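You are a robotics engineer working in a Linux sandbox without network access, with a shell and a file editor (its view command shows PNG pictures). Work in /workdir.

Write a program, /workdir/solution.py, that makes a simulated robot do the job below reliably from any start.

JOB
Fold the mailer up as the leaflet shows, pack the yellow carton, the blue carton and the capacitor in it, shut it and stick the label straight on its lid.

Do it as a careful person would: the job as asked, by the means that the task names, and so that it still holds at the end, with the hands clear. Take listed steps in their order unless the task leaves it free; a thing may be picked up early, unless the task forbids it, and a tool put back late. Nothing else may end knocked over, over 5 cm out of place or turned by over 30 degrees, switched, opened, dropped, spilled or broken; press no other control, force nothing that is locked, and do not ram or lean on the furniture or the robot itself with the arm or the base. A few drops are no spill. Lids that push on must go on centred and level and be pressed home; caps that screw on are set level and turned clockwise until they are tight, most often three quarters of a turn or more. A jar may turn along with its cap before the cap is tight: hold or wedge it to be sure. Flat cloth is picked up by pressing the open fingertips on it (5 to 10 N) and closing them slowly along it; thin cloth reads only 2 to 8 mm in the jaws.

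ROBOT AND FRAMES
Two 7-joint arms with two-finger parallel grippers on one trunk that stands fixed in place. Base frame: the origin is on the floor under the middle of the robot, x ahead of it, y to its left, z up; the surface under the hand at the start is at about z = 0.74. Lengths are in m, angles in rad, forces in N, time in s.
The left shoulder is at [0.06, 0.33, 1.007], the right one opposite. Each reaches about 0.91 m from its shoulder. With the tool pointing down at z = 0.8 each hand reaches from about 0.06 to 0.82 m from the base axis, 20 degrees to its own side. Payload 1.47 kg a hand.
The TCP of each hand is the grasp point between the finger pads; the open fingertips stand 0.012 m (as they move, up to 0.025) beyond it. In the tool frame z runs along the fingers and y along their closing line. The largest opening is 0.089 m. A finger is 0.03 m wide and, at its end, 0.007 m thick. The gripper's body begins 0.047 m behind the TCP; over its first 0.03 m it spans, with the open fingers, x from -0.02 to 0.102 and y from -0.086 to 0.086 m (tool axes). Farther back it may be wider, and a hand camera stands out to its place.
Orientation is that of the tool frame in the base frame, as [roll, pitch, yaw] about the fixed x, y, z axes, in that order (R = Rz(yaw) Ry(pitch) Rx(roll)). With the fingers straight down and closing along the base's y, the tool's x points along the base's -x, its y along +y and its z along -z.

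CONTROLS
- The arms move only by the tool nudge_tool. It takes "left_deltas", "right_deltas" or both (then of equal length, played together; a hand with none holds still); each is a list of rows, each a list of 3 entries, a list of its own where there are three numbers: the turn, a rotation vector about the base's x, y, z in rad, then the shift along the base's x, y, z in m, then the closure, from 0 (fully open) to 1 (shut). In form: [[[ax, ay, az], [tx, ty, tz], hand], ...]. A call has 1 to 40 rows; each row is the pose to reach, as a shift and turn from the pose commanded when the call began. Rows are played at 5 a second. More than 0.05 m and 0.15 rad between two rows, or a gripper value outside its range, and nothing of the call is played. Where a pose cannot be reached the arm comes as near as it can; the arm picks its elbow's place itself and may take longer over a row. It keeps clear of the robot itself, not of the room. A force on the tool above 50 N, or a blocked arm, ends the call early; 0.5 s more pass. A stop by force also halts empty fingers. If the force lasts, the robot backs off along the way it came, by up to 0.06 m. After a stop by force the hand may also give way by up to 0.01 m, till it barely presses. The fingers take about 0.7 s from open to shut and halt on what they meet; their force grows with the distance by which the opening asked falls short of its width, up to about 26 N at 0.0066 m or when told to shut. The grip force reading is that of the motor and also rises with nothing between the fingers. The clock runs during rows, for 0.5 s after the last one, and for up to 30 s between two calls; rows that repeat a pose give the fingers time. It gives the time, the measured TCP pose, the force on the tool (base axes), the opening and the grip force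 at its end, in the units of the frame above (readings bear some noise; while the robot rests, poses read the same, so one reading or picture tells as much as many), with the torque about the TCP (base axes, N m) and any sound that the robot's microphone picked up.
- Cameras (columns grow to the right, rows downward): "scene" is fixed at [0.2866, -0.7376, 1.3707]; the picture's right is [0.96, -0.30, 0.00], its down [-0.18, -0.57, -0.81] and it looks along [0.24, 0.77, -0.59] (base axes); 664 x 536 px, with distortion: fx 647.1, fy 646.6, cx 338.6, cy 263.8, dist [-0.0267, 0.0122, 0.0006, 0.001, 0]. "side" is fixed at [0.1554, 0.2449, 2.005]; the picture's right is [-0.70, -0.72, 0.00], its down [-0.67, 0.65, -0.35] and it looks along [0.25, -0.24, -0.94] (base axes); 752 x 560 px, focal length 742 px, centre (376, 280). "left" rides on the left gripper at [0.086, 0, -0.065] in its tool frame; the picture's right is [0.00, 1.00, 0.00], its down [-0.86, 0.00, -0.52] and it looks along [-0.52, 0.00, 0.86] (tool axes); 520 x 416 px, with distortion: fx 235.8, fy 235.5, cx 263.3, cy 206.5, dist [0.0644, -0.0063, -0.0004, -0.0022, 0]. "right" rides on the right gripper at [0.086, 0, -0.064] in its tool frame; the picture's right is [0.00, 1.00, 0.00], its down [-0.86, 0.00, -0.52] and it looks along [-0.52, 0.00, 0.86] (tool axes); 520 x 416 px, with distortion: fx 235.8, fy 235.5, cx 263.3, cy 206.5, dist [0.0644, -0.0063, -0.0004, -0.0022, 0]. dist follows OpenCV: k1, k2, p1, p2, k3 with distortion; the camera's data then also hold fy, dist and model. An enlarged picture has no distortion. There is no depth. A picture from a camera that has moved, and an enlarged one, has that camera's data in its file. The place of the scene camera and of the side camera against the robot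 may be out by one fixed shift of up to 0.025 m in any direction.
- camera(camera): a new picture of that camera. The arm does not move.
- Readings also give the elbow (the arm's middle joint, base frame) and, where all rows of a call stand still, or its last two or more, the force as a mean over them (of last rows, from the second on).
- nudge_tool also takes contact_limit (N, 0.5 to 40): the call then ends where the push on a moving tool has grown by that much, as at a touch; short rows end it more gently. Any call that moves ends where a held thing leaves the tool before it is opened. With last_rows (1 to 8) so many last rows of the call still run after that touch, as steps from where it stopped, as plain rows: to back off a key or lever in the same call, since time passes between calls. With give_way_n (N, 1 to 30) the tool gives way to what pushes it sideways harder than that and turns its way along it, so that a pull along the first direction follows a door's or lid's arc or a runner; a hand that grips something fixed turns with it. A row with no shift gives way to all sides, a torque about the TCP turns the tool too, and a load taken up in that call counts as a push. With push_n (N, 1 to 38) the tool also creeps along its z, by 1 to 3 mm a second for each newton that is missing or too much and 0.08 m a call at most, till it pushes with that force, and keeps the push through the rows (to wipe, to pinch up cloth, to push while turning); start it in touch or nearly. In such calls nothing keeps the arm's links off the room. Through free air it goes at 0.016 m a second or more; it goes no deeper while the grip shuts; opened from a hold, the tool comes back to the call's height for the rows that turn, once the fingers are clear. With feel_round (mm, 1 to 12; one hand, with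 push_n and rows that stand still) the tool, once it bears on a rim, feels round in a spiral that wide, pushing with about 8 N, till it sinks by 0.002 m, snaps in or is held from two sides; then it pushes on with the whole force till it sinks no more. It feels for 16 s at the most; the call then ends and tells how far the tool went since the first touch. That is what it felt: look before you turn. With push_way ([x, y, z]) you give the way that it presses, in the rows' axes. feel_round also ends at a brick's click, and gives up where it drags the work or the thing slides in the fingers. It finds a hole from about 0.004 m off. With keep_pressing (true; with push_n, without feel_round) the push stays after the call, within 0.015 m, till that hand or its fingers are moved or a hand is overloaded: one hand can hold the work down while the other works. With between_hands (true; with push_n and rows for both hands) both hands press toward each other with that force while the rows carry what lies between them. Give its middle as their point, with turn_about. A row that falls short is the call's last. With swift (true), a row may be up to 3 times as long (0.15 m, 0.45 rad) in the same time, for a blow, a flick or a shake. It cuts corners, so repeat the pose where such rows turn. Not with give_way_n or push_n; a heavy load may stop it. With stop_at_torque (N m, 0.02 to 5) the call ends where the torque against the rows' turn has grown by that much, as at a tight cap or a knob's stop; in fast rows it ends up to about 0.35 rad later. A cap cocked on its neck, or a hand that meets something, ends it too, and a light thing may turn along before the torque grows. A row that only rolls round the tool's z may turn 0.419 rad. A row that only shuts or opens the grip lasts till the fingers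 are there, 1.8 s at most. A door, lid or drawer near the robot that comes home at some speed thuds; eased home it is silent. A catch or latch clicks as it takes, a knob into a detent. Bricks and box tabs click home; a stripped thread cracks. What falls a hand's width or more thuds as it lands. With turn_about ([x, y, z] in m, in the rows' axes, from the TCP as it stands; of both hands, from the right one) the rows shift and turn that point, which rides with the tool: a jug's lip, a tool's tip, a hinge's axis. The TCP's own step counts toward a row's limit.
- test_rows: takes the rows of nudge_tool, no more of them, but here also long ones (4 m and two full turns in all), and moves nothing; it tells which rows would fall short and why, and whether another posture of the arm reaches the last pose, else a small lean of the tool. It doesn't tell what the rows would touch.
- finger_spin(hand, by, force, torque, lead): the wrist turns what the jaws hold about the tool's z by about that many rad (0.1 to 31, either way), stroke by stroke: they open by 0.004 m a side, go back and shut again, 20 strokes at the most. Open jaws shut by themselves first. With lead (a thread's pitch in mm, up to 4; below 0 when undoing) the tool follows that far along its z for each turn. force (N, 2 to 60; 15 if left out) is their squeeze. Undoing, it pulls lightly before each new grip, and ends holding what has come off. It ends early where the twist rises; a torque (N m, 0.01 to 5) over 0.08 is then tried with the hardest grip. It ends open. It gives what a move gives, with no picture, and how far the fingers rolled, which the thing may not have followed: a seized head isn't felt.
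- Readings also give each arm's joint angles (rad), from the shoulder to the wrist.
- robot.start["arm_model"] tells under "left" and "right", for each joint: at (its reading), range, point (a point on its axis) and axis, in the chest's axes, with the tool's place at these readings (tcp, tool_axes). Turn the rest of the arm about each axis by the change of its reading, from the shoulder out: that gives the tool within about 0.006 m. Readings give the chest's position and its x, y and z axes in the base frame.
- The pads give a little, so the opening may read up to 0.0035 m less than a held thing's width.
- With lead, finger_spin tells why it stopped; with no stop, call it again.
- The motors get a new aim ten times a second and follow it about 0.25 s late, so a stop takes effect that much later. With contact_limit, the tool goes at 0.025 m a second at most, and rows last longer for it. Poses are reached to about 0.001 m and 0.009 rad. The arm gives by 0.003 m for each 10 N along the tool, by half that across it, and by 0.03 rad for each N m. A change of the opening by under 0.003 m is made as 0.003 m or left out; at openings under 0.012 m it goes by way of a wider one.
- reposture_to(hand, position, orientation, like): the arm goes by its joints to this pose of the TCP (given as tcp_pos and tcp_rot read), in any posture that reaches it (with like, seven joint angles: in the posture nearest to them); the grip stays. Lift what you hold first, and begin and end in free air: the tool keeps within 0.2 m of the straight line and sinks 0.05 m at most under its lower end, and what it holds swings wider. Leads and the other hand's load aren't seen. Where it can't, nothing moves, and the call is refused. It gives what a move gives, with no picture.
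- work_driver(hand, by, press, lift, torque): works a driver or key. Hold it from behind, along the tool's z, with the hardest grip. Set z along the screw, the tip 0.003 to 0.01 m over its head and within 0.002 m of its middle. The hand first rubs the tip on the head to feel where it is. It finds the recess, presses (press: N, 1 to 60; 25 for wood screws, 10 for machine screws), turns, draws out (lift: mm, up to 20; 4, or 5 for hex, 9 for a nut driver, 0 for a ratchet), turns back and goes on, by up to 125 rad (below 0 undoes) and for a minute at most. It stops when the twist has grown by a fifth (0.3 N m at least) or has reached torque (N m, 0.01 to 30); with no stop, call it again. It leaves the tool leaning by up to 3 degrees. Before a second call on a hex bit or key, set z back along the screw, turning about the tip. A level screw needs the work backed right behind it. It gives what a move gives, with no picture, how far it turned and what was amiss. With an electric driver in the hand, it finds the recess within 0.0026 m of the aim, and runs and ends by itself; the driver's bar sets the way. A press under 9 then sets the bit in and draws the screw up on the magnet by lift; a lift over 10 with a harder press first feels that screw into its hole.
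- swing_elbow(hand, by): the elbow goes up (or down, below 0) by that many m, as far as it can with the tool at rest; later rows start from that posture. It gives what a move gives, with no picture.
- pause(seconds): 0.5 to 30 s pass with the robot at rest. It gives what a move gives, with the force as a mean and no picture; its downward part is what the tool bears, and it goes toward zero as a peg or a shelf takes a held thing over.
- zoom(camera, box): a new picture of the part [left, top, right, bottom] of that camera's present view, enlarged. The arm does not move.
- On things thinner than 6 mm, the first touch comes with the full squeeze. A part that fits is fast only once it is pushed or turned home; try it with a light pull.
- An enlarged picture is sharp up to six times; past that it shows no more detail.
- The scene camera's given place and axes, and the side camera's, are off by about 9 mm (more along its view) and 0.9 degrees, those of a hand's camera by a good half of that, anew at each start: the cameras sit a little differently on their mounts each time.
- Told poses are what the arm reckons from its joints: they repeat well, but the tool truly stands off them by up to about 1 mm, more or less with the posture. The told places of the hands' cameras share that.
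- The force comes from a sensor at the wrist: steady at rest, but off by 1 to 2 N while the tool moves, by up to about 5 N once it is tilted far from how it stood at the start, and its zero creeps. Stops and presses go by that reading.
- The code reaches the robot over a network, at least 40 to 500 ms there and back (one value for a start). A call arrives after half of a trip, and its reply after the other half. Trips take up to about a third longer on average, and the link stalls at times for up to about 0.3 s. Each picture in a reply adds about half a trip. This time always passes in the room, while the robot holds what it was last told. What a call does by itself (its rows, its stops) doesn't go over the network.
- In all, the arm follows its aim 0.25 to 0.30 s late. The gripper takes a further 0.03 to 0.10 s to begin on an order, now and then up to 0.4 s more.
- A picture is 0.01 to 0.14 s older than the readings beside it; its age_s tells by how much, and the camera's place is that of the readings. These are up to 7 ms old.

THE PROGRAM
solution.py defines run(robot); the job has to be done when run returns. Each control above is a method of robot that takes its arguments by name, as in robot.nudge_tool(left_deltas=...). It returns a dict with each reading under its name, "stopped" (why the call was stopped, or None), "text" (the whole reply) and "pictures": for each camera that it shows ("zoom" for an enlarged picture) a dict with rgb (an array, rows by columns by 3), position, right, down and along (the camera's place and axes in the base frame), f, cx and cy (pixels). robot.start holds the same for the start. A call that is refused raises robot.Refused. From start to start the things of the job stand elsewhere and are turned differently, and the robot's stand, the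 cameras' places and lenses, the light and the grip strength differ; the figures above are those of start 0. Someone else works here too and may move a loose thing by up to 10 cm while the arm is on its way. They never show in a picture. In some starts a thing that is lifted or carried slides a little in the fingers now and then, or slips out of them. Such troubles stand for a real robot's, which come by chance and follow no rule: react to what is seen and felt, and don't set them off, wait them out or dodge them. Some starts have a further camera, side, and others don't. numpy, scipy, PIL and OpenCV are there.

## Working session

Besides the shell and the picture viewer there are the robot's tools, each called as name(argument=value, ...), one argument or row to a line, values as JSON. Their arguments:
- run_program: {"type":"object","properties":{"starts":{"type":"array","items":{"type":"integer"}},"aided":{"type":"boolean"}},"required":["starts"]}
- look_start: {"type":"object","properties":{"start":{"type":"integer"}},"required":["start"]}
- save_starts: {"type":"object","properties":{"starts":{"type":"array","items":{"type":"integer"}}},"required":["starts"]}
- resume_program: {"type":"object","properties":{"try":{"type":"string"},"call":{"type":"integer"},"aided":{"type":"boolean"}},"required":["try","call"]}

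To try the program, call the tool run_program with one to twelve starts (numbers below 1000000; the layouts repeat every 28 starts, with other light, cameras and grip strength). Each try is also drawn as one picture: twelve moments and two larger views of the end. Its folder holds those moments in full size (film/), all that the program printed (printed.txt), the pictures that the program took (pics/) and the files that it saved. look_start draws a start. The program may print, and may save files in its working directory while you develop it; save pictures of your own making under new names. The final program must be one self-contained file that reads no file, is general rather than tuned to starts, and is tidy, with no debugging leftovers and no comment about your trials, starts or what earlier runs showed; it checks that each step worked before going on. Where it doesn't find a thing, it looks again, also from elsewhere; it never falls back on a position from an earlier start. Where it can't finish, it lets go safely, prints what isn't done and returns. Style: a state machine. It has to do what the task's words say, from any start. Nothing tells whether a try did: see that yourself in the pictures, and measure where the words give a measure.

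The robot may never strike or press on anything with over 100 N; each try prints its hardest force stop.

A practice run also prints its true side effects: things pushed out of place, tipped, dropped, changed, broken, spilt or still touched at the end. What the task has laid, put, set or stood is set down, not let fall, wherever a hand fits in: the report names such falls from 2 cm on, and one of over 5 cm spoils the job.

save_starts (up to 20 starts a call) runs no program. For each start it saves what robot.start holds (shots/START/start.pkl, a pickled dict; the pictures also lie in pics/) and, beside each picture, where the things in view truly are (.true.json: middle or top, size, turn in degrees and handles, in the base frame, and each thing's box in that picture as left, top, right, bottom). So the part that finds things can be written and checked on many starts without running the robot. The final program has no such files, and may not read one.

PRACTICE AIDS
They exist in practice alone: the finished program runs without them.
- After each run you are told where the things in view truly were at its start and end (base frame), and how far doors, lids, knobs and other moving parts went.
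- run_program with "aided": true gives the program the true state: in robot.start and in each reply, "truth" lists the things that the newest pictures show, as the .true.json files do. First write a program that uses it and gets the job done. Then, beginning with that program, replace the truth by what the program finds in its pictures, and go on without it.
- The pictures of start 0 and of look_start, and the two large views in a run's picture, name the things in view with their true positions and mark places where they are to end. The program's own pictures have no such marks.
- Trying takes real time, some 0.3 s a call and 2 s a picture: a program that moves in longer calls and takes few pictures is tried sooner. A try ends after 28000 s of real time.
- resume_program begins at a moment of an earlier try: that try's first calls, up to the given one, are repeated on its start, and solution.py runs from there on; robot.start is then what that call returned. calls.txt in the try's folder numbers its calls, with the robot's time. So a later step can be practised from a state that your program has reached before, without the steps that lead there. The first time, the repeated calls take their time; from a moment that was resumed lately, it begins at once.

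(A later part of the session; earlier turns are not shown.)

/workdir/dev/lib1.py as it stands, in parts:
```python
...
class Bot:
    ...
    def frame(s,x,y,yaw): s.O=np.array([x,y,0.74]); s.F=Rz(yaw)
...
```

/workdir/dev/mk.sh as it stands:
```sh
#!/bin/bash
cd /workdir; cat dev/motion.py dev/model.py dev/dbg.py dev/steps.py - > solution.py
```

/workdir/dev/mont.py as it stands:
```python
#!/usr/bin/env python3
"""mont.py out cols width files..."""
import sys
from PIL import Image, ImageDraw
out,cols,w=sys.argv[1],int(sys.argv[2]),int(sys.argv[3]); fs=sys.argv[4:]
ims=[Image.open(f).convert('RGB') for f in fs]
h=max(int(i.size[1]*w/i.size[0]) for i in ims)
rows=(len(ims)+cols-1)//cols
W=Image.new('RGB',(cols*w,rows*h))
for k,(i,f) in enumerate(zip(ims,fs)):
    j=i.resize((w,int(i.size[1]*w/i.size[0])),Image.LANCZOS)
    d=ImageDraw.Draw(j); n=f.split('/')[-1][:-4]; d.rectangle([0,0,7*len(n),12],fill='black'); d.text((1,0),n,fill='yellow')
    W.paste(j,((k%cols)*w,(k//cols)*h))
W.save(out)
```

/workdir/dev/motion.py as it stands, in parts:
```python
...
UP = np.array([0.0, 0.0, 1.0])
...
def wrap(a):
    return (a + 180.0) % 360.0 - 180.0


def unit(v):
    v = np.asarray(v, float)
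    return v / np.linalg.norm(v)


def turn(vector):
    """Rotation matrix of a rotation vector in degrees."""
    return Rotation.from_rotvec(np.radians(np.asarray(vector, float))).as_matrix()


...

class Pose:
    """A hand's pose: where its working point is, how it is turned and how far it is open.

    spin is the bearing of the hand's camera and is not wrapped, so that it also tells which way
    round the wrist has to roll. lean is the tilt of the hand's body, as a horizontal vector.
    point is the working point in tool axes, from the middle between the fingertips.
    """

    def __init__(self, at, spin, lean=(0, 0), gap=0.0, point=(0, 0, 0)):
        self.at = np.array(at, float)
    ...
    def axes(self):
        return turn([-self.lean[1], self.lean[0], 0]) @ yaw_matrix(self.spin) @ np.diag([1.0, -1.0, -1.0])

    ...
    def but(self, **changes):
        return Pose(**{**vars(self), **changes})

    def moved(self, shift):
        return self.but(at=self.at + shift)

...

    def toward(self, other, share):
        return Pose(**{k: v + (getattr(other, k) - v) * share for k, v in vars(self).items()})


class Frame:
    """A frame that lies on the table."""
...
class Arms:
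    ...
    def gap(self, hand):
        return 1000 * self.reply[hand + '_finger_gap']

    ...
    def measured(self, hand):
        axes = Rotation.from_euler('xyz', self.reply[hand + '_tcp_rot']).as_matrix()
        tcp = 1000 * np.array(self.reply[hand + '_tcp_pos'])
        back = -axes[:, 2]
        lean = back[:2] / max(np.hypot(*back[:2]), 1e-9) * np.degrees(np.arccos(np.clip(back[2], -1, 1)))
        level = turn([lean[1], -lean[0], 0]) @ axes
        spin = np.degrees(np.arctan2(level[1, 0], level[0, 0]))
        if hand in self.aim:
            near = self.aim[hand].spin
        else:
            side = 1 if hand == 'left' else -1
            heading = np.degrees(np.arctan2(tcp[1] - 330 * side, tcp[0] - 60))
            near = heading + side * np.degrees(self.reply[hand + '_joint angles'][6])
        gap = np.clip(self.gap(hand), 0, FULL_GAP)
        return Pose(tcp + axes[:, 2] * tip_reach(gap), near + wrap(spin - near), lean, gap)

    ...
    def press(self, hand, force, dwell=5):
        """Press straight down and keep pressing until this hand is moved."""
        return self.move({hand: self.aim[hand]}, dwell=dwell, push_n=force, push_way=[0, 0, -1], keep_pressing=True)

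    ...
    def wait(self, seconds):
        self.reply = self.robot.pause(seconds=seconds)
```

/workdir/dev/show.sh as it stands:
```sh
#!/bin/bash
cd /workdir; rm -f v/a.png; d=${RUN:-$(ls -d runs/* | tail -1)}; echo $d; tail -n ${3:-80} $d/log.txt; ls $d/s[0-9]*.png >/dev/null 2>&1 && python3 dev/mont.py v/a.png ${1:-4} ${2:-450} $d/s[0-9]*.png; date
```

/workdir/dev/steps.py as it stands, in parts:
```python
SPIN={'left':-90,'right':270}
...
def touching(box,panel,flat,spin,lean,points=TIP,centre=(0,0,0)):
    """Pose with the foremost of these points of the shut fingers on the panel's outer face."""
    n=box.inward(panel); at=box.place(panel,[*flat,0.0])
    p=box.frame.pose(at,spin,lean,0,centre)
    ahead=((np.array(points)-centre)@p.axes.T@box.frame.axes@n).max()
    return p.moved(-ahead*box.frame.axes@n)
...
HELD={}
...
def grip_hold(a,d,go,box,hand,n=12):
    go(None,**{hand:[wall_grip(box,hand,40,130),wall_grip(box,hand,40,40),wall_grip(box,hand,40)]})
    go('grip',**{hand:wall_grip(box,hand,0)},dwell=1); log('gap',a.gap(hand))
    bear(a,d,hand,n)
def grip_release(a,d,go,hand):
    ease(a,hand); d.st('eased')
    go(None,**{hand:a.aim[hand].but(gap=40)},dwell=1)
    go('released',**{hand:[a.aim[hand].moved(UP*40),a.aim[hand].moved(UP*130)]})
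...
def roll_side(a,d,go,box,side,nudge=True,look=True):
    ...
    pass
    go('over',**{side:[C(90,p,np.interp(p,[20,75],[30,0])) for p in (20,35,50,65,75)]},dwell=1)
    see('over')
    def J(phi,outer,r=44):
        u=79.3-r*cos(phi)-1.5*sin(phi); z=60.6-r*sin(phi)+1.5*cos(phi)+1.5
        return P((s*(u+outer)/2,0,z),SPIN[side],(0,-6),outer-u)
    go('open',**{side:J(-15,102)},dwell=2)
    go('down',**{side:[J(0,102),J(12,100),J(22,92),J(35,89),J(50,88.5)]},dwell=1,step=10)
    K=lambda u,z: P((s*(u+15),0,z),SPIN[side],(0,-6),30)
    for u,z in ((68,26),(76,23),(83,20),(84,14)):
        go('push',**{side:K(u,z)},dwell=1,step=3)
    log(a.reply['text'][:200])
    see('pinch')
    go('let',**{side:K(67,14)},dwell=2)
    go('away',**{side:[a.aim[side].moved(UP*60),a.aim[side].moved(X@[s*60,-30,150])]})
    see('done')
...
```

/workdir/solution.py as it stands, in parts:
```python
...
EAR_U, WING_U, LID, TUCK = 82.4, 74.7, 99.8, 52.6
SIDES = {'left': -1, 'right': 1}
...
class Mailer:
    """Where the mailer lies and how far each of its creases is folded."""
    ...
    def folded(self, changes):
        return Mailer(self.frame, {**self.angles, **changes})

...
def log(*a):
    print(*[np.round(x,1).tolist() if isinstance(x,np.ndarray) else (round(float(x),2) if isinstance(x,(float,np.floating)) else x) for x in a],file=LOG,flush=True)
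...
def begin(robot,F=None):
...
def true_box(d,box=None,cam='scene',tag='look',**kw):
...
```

```bash
cd /workdir
python3 - <<'EOF'
s=open('dev/motion.py').read()
s=s.replace('''class Pose:
''','''def spin_and_lean(axes, near):
    """Splits a hand's orientation into its lean and the spin that lies closest to `near`."""
    back = -axes[:, 2]
    lean = back[:2] / max(np.hypot(*back[:2]), 1e-9) * np.degrees(np.arccos(np.clip(back[2], -1, 1)))
    level = turn([lean[1], -lean[0], 0]) @ axes
    return near + wrap(np.degrees(np.arctan2(level[1, 0], level[0, 0])) - near), lean


class Pose:
''')
s=s.replace('''    def toward(self''','''    def turned(self, vector, centre):
        """The pose swung by a rotation vector round a point."""
        spin, lean = spin_and_lean(turn(vector) @ self.axes, self.spin)
        return self.but(at=centre + turn(vector) @ (self.at - centre), spin=spin, lean=lean)

    def toward(self''')
i=s.index("        back = -axes[:, 2]\n        lean = back[:2] / max(np.hypot(*back[:2]), 1e-9) * np.degrees(np.arccos(np.clip(back[2], -1, 1)))\n        level"); j=s.index("        if hand in self.aim:")
s=s[:i]+s[j:]
s=s.replace("near + wrap(spin - near), lean, gap)","*spin_and_lean(axes, near), gap)")
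open('dev/motion.py','w').write(s)
s=open('dev/steps.py').read()
i=s.index("    K=lambda u,z: P((s*(u+15)"); j=s.index("    go('away',**{side:[a.aim[side].moved(UP*60)")
s=s[:i]+"""    K=lambda u,z,g: P((s*(u+g/2),0,z),SPIN[side],(0,-6),g)
    go('low',**{side:[K(58,22,31),K(60,11,29)]},dwell=1,step=5)
    go('pinch',**{side:K(77.8,11,9.6)},dwell=4,step=3); log('gap',a.gap(side))
    go('seat',**{side:K(77.8,6,9.6)},dwell=2,step=3)
    go('let',**{side:K(70,8,25)},dwell=2)
"""+s[j:]
s+='''
def wing_push(box,side,angle):
    s=SIDES[side]; name=side+' wing'
    lean=(s*np.interp(angle,[45,100,160],[35,28,20]),np.interp(angle,[20,100,160],[0,-15,-28]))
    return touching(box.folded({name:angle,'back':89,'lid':np.interp(angle,[0,90,160],[6,0,-8])}),name,(s*(WING_U+33),110.4+35),SPIN[side],lean)
def fold_wing(a,d,go,box,side,top=165,wait=6):
    s=SIDES[side]; X=box.frame.axes
    Q=lambda t: wing_push(box,side,t)
    st=Q(-30)
    go(None,**{side:[st.moved(X@[s*50,0,70]),st.moved(X@[s*50,0,0]),st]})
    go('wing over',**{side:[Q(t) for t in list(range(0,top,15))+[top]]},dwell=1)
    true_box(d,box,at=(s*60,30,100),r=140,cam='side'); d.F=box.frame
    a.wait(wait); d.st('waited')
    go('wing back',**{side:[Q(t) for t in list(range(top-15,55,-15))]+[Q(60).moved(X@[s*45,0,10]),Q(60).moved(X@[s*70,-50,80])]})
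'''
open('dev/steps.py','w').write(s)
EOF
dev/mk.sh <<'EOF'
def run(robot):
    a,d,go=begin(robot,Frame(505,-12,-88)); box=Mailer(d.F,{'front':87,'back':88,'lid':1}); P=box.frame.pose
    a.aim['right']=a.aim['right'].but(gap=0); HELD['right']=(unit(np.array([60,-330,0])-a.aim['right'].at*[1,1,0])*3.6,12)
    grip_release(a,d,go,'right')
    go(right=P((230,-60,180),270),left=P((-200,-80,180),180))
    box=true_box(d,box,at=(0,0,50)); 
    grip_hold(a,d,go,box,'left')
    roll_side(a,d,go,box,'right',nudge=False,look=False)
    box=true_box(d,box,at=(0,0,50),cam='side'); 
    fold_wing(a,d,go,box,'right')
    box=true_box(d,box,at=(0,0,80),cam='side'); 
EOF
sed -i "/if d.T\['mailer '+side+' outer wall'\]/d" solution.py dev/steps.py
```

```text
(no output)
```

resume_program(
  try="036_start24",
  call=129,
  aided=true,
)

```text
start 24: the program ran to its end; ended at 353 s after 31 calls; force stops 0; side effects: sp box front is still touched; picture: runs/037_start24/film.png
truly, at the start (base frame, m): mailer middle [0.459, -0.003, 0.741], turned -90.0 degrees; yellow carton middle [0.593, 0.233, 0.749], turned 115.0 degrees; mailer inside top [0.463, -0.003, 0.743], turned -90.0 degrees; blue carton middle [0.627, 0.369, 0.748], turned -101.0 degrees; capacitor middle [0.706, 0.151, 0.749], turned 141.0 degrees; label middle [0.548, -0.341, 0.816], turned -77.0 degrees; mailer left inner wall middle [0.457, 0.177, 0.741], turned to -0.0 degrees (shut 90.0, open 0.0); mailer left wall top middle [0.458, 0.145, 0.741], turned to -0.0 degrees (shut 90.0, open 0.0); mailer left outer wall middle [0.458, 0.112, 0.741], turned to -0.0 degrees (shut 90.0, open 0.0); mailer right front ear middle [0.38, -0.109, 0.741], turned to -0.0 degrees (shut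 90.0, open 0.0); mailer left front ear middle [0.378, 0.101, 0.741], turned to -0.0 degrees (shut 90.0, open 0.0); mailer right outer wall middle [0.459, -0.119, 0.741], turned to -0.0 degrees (shut 90.0, open 0.0); mailer front wall middle [0.378, -0.004, 0.741], turned to -0.0 degrees (shut 90.0, open 0.0); mailer right wall top middle [0.459, -0.152, 0.741], turned to -0.0 degrees (shut 90.0, open 0.0); mailer left back ear middle [0.537, 0.102, 0.741], turned to 0.0 degrees (shut 90.0, open 0.0); mailer right inner wall middle [0.46, -0.184, 0.741], turned to -0.0 degrees (shut 90.0, open 0.0)
truly, at the end (base frame, m): mailer middle [0.506, -0.009, 0.742], turned -87.0 degrees; yellow carton middle [0.593, 0.233, 0.749], turned 115.0 degrees; mailer inside top [0.51, -0.008, 0.744], turned -87.0 degrees; blue carton middle [0.627, 0.369, 0.748], turned -101.0 degrees; capacitor middle [0.706, 0.151, 0.749], turned 141.0 degrees; label middle [0.549, -0.341, 0.815], turned -71.0 degrees; mailer left front ear middle [0.472, 0.072, 0.771], turned to 89.4 degrees (shut 90.0, open 0.0); mailer front wall middle [0.453, -0.011, 0.771], turned to 87.5 degrees (shut 90.0, open 0.0); mailer left wall top middle [0.501, 0.074, 0.802], turned to 81.5 degrees (shut 90.0, open 0.0); mailer left inner wall middle [0.502, 0.07, 0.774], turned to 97.7 degrees (shut 90.0, open 0.0); mailer left outer wall middle [0.502, 0.077, 0.772], turned to 89.6 degrees (shut 90.0, open 0.0); mailer left back ear middle [0.532, 0.075, 0.772], turned to 89.4 degrees (shut 90.0, open 0.0); mailer back wall middle [0.559, -0.006, 0.773], turned to 87.6 degrees (shut 90.0, open 0.0); mailer left lid wing middle [0.557, 0.09, 0.852], turned to 1.3 degrees (shut 90.0, open 0.0); mailer lid middle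 [0.562, -0.006, 0.852], turned to -1.5 degrees (shut 90.0, open 0.0); mailer right front ear middle [0.48, -0.093, 0.771], turned to 88.1 degrees (shut 90.0, open 0.0)
truly, parts that move: mailer left inner wall turns from 90 (shut) to 0 (open) degrees: -0 at the start, -0 to 103.3 on the way, 97.7 at the end; mailer left wall top turns from 90 (shut) to 0 (open) degrees: -0 at the start, -0 to 96.2 on the way, 81.5 at the end; mailer left outer wall turns from 90 (shut) to 0 (open) degrees: -0 at the start, -0 to 90 on the way, 89.6 at the end; mailer right front ear turns from 90 (shut) to 0 (open) degrees: -0 at the start, -0 to 90 on the way, 88.1 at the end; mailer left front ear turns from 90 (shut) to 0 (open) degrees: -0 at the start, -0 to 89.5 on the way, 89.4 at the end; mailer right outer wall turns from 90 (shut) to 0 (open) degrees: -0 at the start, -0 to 90.4 on the way, 89.8 at the end; mailer front wall turns from 90 (shut) to 0 (open) degrees: -0 at the start, -0 to 88.2 on the way, 87.5 at the end; mailer right wall top turns from 90 (shut) to 0 (open) degrees: -0 at the start, -0 to 98.3 on the way, 54.1 at the end
```

```bash
cd /workdir; dev/show.sh 4 420 | cut -c1-260 | sed 's/[RL][fb]e=[0-9]* //g'; tail -12 $(ls -d runs/* | tail -1)/calls.txt | tr '\n' ';'
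```

```text
runs/037_start24
eased t 289.8 l [-143.0, -28.5, 157.5] [0.1, -0.1, 0.4] r [43.5, -52.2, 32.6] [-0.2, 0.3, 1.3] | M[0, 0, 2] y0 t0 F=88 Rout=1 Lwing=1 B=88 Rtop=1 Rwing=1 lid=1 Ltop=81 
released t 292.8 l [-143.0, -28.5, 157.4] [-0.0, -0.1, 0.4] r [44.5, -51.8, 162.7] [-0.2, 0.6, 0.4] | M[0, 0, 1] y0 t0 tuck=1 Lwing=1 Rwing=1 Ltop=81 lid=1 F=88 Lout=90 Lin=98 
   snap look M[0, 0, 1] y0 t0 Lwing=1 Rwing=1 Ltop=81 Rin=1 Lout=90 Lin=98 Rtop=1 Lbe=89
grip t 306.6 l [-45.0, -53.1, 35.6] [0.5, -0.4, 0.1] r [230.5, -58.2, 179.5] [-0.1, 0.4, 0.4] | M[-1, 0, 2] y1 t1 F=88 Ltop=81 Lin=98 Lout=90 B=88 Lwing=1 lid=1 
gap 2.8
hold t 309.1 l [-45.0, -53.4, 35.5] [0.6, -0.9, 11.8] r [230.4, -58.4, 179.5] [-0.1, 0.2, 0.3] | M[-1, 0, 3] y0 t1 F=88 Ltop=81 Lin=98 Lout=90 B=88 Lwing=1 lid=1 
tilt t 312.8 l [-50.5, -53.1, 41.7] [0.4, -0.4, -0.5] r [240.5, 0.2, 9.9] [-0.1, 0.4, 0.4] | M[-2, 0, 15] y0 t8 F=88 Ltop=81 Lin=98 Lout=90 Rin=1 Rtop=1 B=88 
under t 314.1 l [-50.6, -53.0, 41.7] [0.6, -0.5, -0.1] r [202.1, 0.2, 10.0] [-0.2, 0.4, 0.6] | M[-3, 0, 15] y0 t8 Rin=1 F=88 Ltop=81 Lin=98 Lout=90 Rtop=1 Rout=1 B=88 
level t 315.4 l [-44.9, -52.5, 37.2] [-1.6, -0.7, -0.3] r [202.8, -0.0, 9.5] [1.3, -0.2, 0.4] | M[-1, 1, 4] y1 t1 Rin=7 F=88 Ltop=81 Lin=98 Lout=90 Rtop=7 Rout=10 B=88 Lwing=1 
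hold t 317.9 l [-44.6, -53.3, 35.5] [1.3, -0.9, 11.2] r [202.4, -0.2, 9.5] [0.7, 0.1, 0.1] | M[-1, 0, 3] y1 t2 Rin=7 F=88 Ltop=81 Lin=98 Lout=90 Rtop=7 Rout=11 B=88 Lwing=1 
up t 320.4 l [-44.7, -53.3, 35.4] [1.4, -0.8, 12.2] r [94.7, 0.2, 111.0] [0.7, 0.2, 0.4] | M[-1, 0, 3] y1 t2 Rin=6 Rwing=1 F=88 Ltop=81 Lin=98 Lout=90 Rtop=7 Rout=83 
over t 323.0 l [-44.8, -53.2, 35.4] [0.1, -0.6, 11.6] r [41.1, 0.5, 82.8] [0.6, -0.1, 1.9] | M[-1, 0, 3] y1 t1 Rin=12 Rtop=58 F=88 Ltop=81 Lin=98 Lout=90 lid=1 Rwing=1 Rout=90 
open t 324.3 l [-44.8, -53.3, 35.4] [-0.4, -0.9, 12.3] r [69.3, -0.7, 74.9] [0.3, 0.3, 1.6] | M[-1, 0, 3] y1 t1 Rin=9 Rtop=70 F=88 Ltop=81 Rwing=1 Rout=90 Lin=98 Lout=90 
down t 326.4 l [-44.8, -53.2, 35.4] [-0.6, -0.7, 12.4] r [69.0, -0.2, 29.7] [-0.9, 0.5, 2.2] | M[-1, 0, 2] y1 t1 Rtop=98 Rin=41 Rout=89 F=88 Ltop=81 Lin=98 Lout=90 Rwing=1 
low t 328.3 l [-44.6, -53.1, 35.3] [0.2, 0.3, 10.7] r [74.5, -0.0, 11.7] [-2.3, -0.2, 2.6] | M[-1, 0, 2] y1 t1 Rin=62 Rout=89 Rtop=98 F=88 Ltop=81 Lin=98 Lout=90 
pinch t 330.4 l [-44.3, -53.2, 35.3] [1.3, -0.6, 11.3] r [81.5, -0.3, 11.8] [-3.7, 0.2, 2.4] | M[0, 0, 1] y0 t0 Rin=109 Rout=90 Rtop=70 F=87 Ltop=81 Lin=98 Lout=90 
gap 10.4
seat t 332.2 l [-44.3, -53.3, 35.2] [1.4, -0.5, 11.2] r [81.6, 0.1, 7.5] [-2.7, 0.2, 4.4] | M[0, 0, 1] y0 t0 Rin=109 Rout=90 Rtop=70 F=87 Ltop=81 Lin=98 Lout=90 stopped in row 4 (right hand): the held thing left the tool; the comman
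let t 333.5 l [-44.4, -53.4, 35.2] [1.0, -1.0, 11.5] r [82.6, 0.5, 8.4] [-0.1, 0.2, 0.4] | M[0, 0, 2] y0 t0 Rout=90 Rin=109 Rtop=70 F=87 Ltop=81 Lin=98 Lout=90 
away t 335.4 l [-44.3, -53.4, 35.2] [0.4, -1.2, 12.4] r [142.4, -30.3, 158.5] [-0.2, -0.3, -0.1] | M[0, 0, 2] y0 t1 F=87 Ltop=81 Lin=98 Lout=90 Rwing=1 B=89 Lwing=1 lid=1 Rtop=70 
   snap look M[0, 0, 2] y0 t1 F=87 Ltop=81 Lin=98 Lout=90 Rwing=1 B=89 Lwing=1 lid=1
wing over t 342.0 l [-48.1, -52.1, 35.4] [-3.1, -0.1, 10.5] r [46.9, 36.3, 97.5] [1.2, -1.3, -0.2] | M[-5, 3, 3] y2 t1 Rwing=152 F=88 Ltop=82 Lin=98 Lout=90 Rin=64 lid=-4 Rtop=54 
   snap look M[-5, 3, 3] y2 t1 Rwing=153 F=88 Ltop=82 Lin=98 Lout=90 Rin=64 lid=-4 Rtop=54
waited t 349.3 l [-47.4, -52.3, 34.9] [-2.4, 0.4, 11.3] r [46.8, 36.7, 98.3] [1.0, -0.9, 0.4] | M[-4, 2, 2] y1 t1 Rwing=155 F=88 Ltop=82 Lin=98 Lout=90 Rin=64 lid=-4 
wing back t 352.4 l [-47.1, -52.4, 35.0] [-3.5, -1.1, 12.6] r [173.0, -19.2, 175.2] [0.0, 0.5, 0.4] | M[-3, 1, 2] y1 t1 F=88 Ltop=82 Lin=98 Lout=90 B=88 Lwing=1 lid=-2 
   snap look M[-3, 1, 2] y1 t1 F=88 Ltop=82 Lin=98 Lout=90 B=88 Lwing=1 lid=-2 Rfe=88
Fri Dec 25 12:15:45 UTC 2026
149 330.4 s nudge_tool;150 332.2 s nudge_tool;151 333.5 s nudge_tool;152 335.4 s nudge_tool;153 335.5 s camera;154 335.8 s zoom;155 338.7 s nudge_tool;156 342.0 s nudge_tool;157 342.2 s zoom;158 349.3 s pause;159 352.4 s nudge_tool;160 352.6 s zoom;
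```

View /workdir/v/a.png

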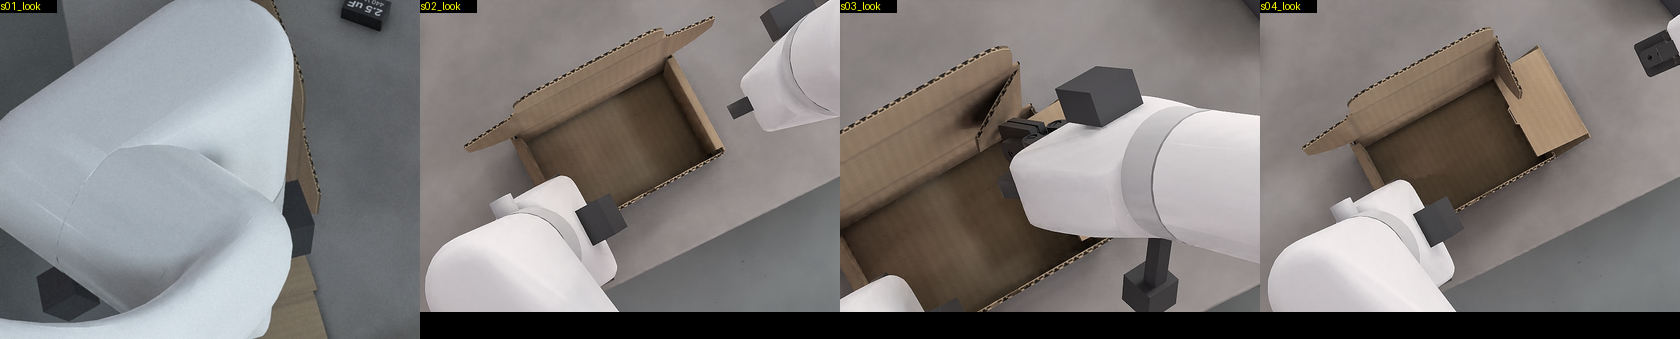

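```bash
cd /workdir; ls; ls dev runs | head -100
```

```text
dev
pics
runs
shots
solution.py
start0
v
dev:
dbg.py
exp_back.py
exp_ears.py
exp_walls.py
kin.py
lib0.py
lib1.py
mk.sh
model.py
mont.py
motion.py
pics.py
show.sh
steps.py
vis.py

runs:
003_start0
004_start0
005_start0
006_start24
007_start24
008_start24
009_start24
010_start24
011_start24
012_start24
013_start24
014_start24
015_start24
016_start24
017_start24
018_start24
019_start24
020_start24
021_start24
022_start24
023_start24
024_start24
025_start24
026_start24
027_start24
028_start24
029_start24
030_start24
031_start24
032_start24
033_start24
034_start24
035_start24
036_start24
037_start24
```

```bash
cd /workdir; cat dev/motion.py; cat dev/model.py
```

```text
import numpy as np
from scipy.spatial.transform import Rotation

# Lengths are in mm and angles in degrees; metres and radians appear only at the robot's interface.
HANDS = ('left', 'right')
TABLE_Z = 740.0
FULL_GAP = 89.0
UP = np.array([0.0, 0.0, 1.0])


def sin(a):
    return np.sin(np.radians(a))


def cos(a):
    return np.cos(np.radians(a))


def wrap(a):
    return (a + 180.0) % 360.0 - 180.0


def unit(v):
    v = np.asarray(v, float)
    return v / np.linalg.norm(v)


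def turn(vector):
    """Rotation matrix of a rotation vector in degrees."""
    return Rotation.from_rotvec(np.radians(np.asarray(vector, float))).as_matrix()


def yaw_matrix(a):
    return np.array([[cos(a), -sin(a), 0.0], [sin(a), cos(a), 0.0], [0.0, 0.0, 1.0]])


def tip_reach(gap):
    """How far the fingertips stand beyond the TCP at this opening."""
    return np.sqrt(55.0 ** 2 - (gap / 2 - 9.0) ** 2) - 29.9


def spin_and_lean(axes, near):
    """Splits a hand's orientation into its lean and the spin that lies closest to `near`."""
    back = -axes[:, 2]
    lean = back[:2] / max(np.hypot(*back[:2]), 1e-9) * np.degrees(np.arccos(np.clip(back[2], -1, 1)))
    level = turn([lean[1], -lean[0], 0]) @ axes
    return near + wrap(np.degrees(np.arctan2(level[1, 0], level[0, 0])) - near), lean


class Pose:
    """A hand's pose: where its working point is, how it is turned and how far it is open.

    spin is the bearing of the hand's camera and is not wrapped, so that it also tells which way
    round the wrist has to roll. lean is the tilt of the hand's body, as a horizontal vector.
    point is the working point in tool axes, from the middle between the fingertips.
    """

    def __init__(self, at, spin, lean=(0, 0), gap=0.0, point=(0, 0, 0)):
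        self.at = np.array(at, float)
        self.spin = float(spin)
        self.lean = np.array(lean, float)
        self.gap = float(gap)
        self.point = np.array(point, float)

    @property
    def axes(self):
        return turn([-self.lean[1], self.lean[0], 0]) @ yaw_matrix(self.spin) @ np.diag([1.0, -1.0, -1.0])

    @property
    def tcp(self):
        return self.at - self.axes @ (self.point + UP * tip_reach(self.gap))

    def but(self, **changes):
        return Pose(**{**vars(self), **changes})

    def moved(self, shift):
        return self.but(at=self.at + shift)

    def about(self, point):
        """The same pose, described by another working point."""
        return self.but(at=self.at + self.axes @ (np.asarray(point) - self.point), point=point)

    def turned(self, vector, centre):
        """The pose swung by a rotation vector round a point."""
        spin, lean = spin_and_lean(turn(vector) @ self.axes, self.spin)
        return self.but(at=centre + turn(vector) @ (self.at - centre), spin=spin, lean=lean)

    def toward(self, other, share):
        return Pose(**{k: v + (getattr(other, k) - v) * share for k, v in vars(self).items()})


class Frame:
    """A frame that lies on the table."""

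    def __init__(self, x, y, yaw, z=TABLE_Z):
        self.origin = np.array([x, y, z], float)
        self.yaw = float(yaw)
        self.axes = yaw_matrix(yaw)

    def world(self, p):
        return self.origin + np.asarray(p, float) @ self.axes.T

    def local(self, p):
        return (np.asarray(p, float) - self.origin) @ self.axes

    def pose(self, at, spin, lean=(0, 0), gap=0.0, point=(0, 0, 0)):
        return Pose(self.world(at), spin + self.yaw, self.axes[:2, :2] @ lean, gap, point)


class Arms:
    """Moves the two hands through lists of poses and keeps the latest readings."""

    def __init__(self, robot):
        self.robot = robot
        self.reply = robot.start
        self.aim = {}
        for hand in HANDS:
            self.aim[hand] = self.measured(hand)

    def gap(self, hand):
        return 1000 * self.reply[hand + '_finger_gap']

    def force(self, hand):
        return np.array(self.reply.get(hand + '_mean force', self.reply[hand + '_force']))

    def measured(self, hand):
        axes = Rotation.from_euler('xyz', self.reply[hand + '_tcp_rot']).as_matrix()
        tcp = 1000 * np.array(self.reply[hand + '_tcp_pos'])
        if hand in self.aim:
            near = self.aim[hand].spin
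        else:
            side = 1 if hand == 'left' else -1
            heading = np.degrees(np.arctan2(tcp[1] - 330 * side, tcp[0] - 60))
            near = heading + side * np.degrees(self.reply[hand + '_joint angles'][6])
        gap = np.clip(self.gap(hand), 0, FULL_GAP)
        return Pose(tcp + axes[:, 2] * tip_reach(gap), *spin_and_lean(axes, near), gap)

    def resync(self, hand):
        """Take the measured pose as the commanded one, keeping the opening that was asked for."""
        old, now = self.aim[hand], self.measured(hand)
        tip = now.tcp + now.axes[:, 2] * tip_reach(old.gap)
        self.aim[hand] = now.but(at=tip, gap=old.gap).about(old.point)

    def rows(self, paths, step, swing):
        here = {hand: self.aim[hand] for hand in paths}
        rows = {hand: [] for hand in paths}
        for k in range(max(map(len, paths.values()))):
            goal = {hand: path[min(k, len(path) - 1)] for hand, path in paths.items()}
            count = 1
            for hand, b in goal.items():
                a = here[hand] = here[hand].about(b.point)
                angle = abs(b.spin - a.spin) + np.linalg.norm(b.lean - a.lean)
                way = np.linalg.norm(b.at - a.at) + np.radians(angle) * np.linalg.norm(b.tcp - b.at)
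                only_rolls = np.linalg.norm(b.tcp - a.tcp) + np.linalg.norm(b.lean - a.lean) < 1e-3
                count = max(count, abs(b.spin - a.spin) / 23 if only_rolls else max(way / step, angle / swing))
            count = int(np.ceil(count - 1e-6))
            for hand, b in goal.items():
                rows[hand] += [here[hand].toward(b, (i + 1) / count) for i in range(count)]
            here = goal
        return rows

    def deltas(self, hand, poses):
        start = self.aim[hand]
        return [[Rotation.from_matrix(p.axes @ start.axes.T).as_rotvec().tolist(),
                 ((p.tcp - start.tcp) / 1000).tolist(), float(np.clip(1 - p.gap / FULL_GAP, 0, 1))] for p in poses]

    def move(self, paths, step=36.0, swing=8.0, dwell=0, **options):
        """Play a pose or a list of poses for each hand named. Gives the reason of a stop, or None."""
        paths = {hand: path if isinstance(path, list) else [path] for hand, path in paths.items()}
        rows = {hand: r + r[-1:] * dwell for hand, r in self.rows(paths, step, swing).items()}
        for k in range(0, max(map(len, rows.values())), 40):
            part = {hand: r[k:k + 40] for hand, r in rows.items()}
            self.reply = self.robot.nudge_tool(**{h + '_deltas': self.deltas(h, r) for h, r in part.items()}, **options)
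            for hand, r in part.items():
                self.aim[hand] = r[-1]
                if self.reply['stopped']:
                    self.resync(hand)
            if self.reply['stopped']:
                break
        return self.reply['stopped']

    def press(self, hand, force, dwell=5):
        """Press straight down and keep pressing until this hand is moved."""
        return self.move({hand: self.aim[hand]}, dwell=dwell, push_n=force, push_way=[0, 0, -1], keep_pressing=True)

    def lift_off(self, hand, height=30.0):
        self.move({hand: self.aim[hand].moved(UP * height)}, dwell=1)
        self.resync(hand)

    def wait(self, seconds):
        self.reply = self.robot.pause(seconds=seconds)


# ---------------------------------------------------------------- the mailer
# Its frame: u along the base's long side, v from the front wall to the lid, z up.
CARD = 3.0
HALF_U, HALF_V, WALL = 85.8, 51.6, 59.0
EAR_U, WING_U, LID, TUCK = 82.4, 74.7, 99.8, 52.6
SIDES = {'left': -1, 'right': 1}


def both_halves(half):
    return half + [(-u, v) for u, v in reversed(half)]


def make_panels():
    """name: (parent, a point of the crease, the way the panel lies from it, its flat outline)"""
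    notch = [(0.1, -99.8), (7.6, -102.8), (10.9, -110.6)]
    ear = [(82.4, 54.6), (125.6, 54.7), (129.9, 58.9), (129.9, 92.7), (105.3, 107.0), (82.4, 108.5)]
    wing = [(74.7, 112.8), (82.0, 113.9), (92.8, 118.3), (106.6, 129.8), (117.6, 144.2), (124.8, 155.7),
            (125.0, 186.0), (74.7, 204.0)]
    tuck = [(70.1, 210.2), (70.1, 242.6), (67.6, 250.6), (64.1, 256.2), (57.0, 261.0), (49.9, 262.8)]
    panels = {
        'base': (None, (0, 0), (0, 1), both_halves([(85.8, -51.6), (85.8, 51.6)])),
        'front': ('base', (0, -51.6), (0, -1), both_halves(notch + [(83.0, -110.6), (83.0, -51.6)])),
        'back': ('base', (0, 51.6), (0, 1), both_halves([(83.0, 51.6), (83.0, 110.4)])),
        'lid': ('back', (0, 110.4), (0, 1), both_halves([(75.3, 110.4), (75.3, 210.2)])),
        'tuck': ('lid', (0, 210.2), (0, 1), both_halves(tuck))}
    for side, s in SIDES.items():
        for name, parent, u, outline in (
                ('front ear', 'front', EAR_U, [(a, -b) for a, b in ear]),
                ('back ear', 'back', EAR_U, ear),
                ('wing', 'lid', WING_U, wing),
                ('outer', 'base', HALF_U, [(85.8, -53.1), (144.9, -53.1), (144.9, 53.1), (85.8, 53.1)]),
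                ('top', side + ' outer', 144.9, [(144.9, -49.1), (151.4, -48.8), (151.4, 48.8), (144.9, 49.1)]),
                ('inner', side + ' top', 151.4, [(151.4, -48.8), (208.9, -46.0), (208.9, 46.0), (151.4, 48.8)])):
            panels[f'{side} {name}'] = (parent, (s * u, 0), (s, 0), [(s * a, b) for a, b in outline])
    return panels


PANELS = make_panels()


def panel_placements(angles):
    """For each panel, the turn and shift that take its points from the flat blank to these folds."""
    placed = {'base': (np.eye(3), np.zeros(3))}
    for name, (parent, crease, way, _) in PANELS.items():
        if parent:
            crease = np.array([*crease, CARD / 2])
            fold = turn(angles.get(name, 0.0) * np.array([way[1], -way[0], 0.0]))
            axes, shift = placed[parent]
            placed[name] = axes @ fold, shift + axes @ (crease - fold @ crease)
    return placed


class Mailer:
    """Where the mailer lies and how far each of its creases is folded."""

    def __init__(self, frame, angles=()):
        self.frame = frame
        self.angles = {name: 0.0 for name in PANELS if name != 'base'}
        self.angles.update(angles)

    def folded(self, changes):
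        return Mailer(self.frame, {**self.angles, **changes})

    def place(self, panel, flat):
        """A point of the flat blank, in the mailer's frame as it is folded now."""
        axes, shift = panel_placements(self.angles)[panel]
        return np.asarray(flat, float) @ axes.T + shift

    def inward(self, panel):
        """The way a panel moves when it is folded further."""
        return panel_placements(self.angles)[panel][0][:, 2]
```

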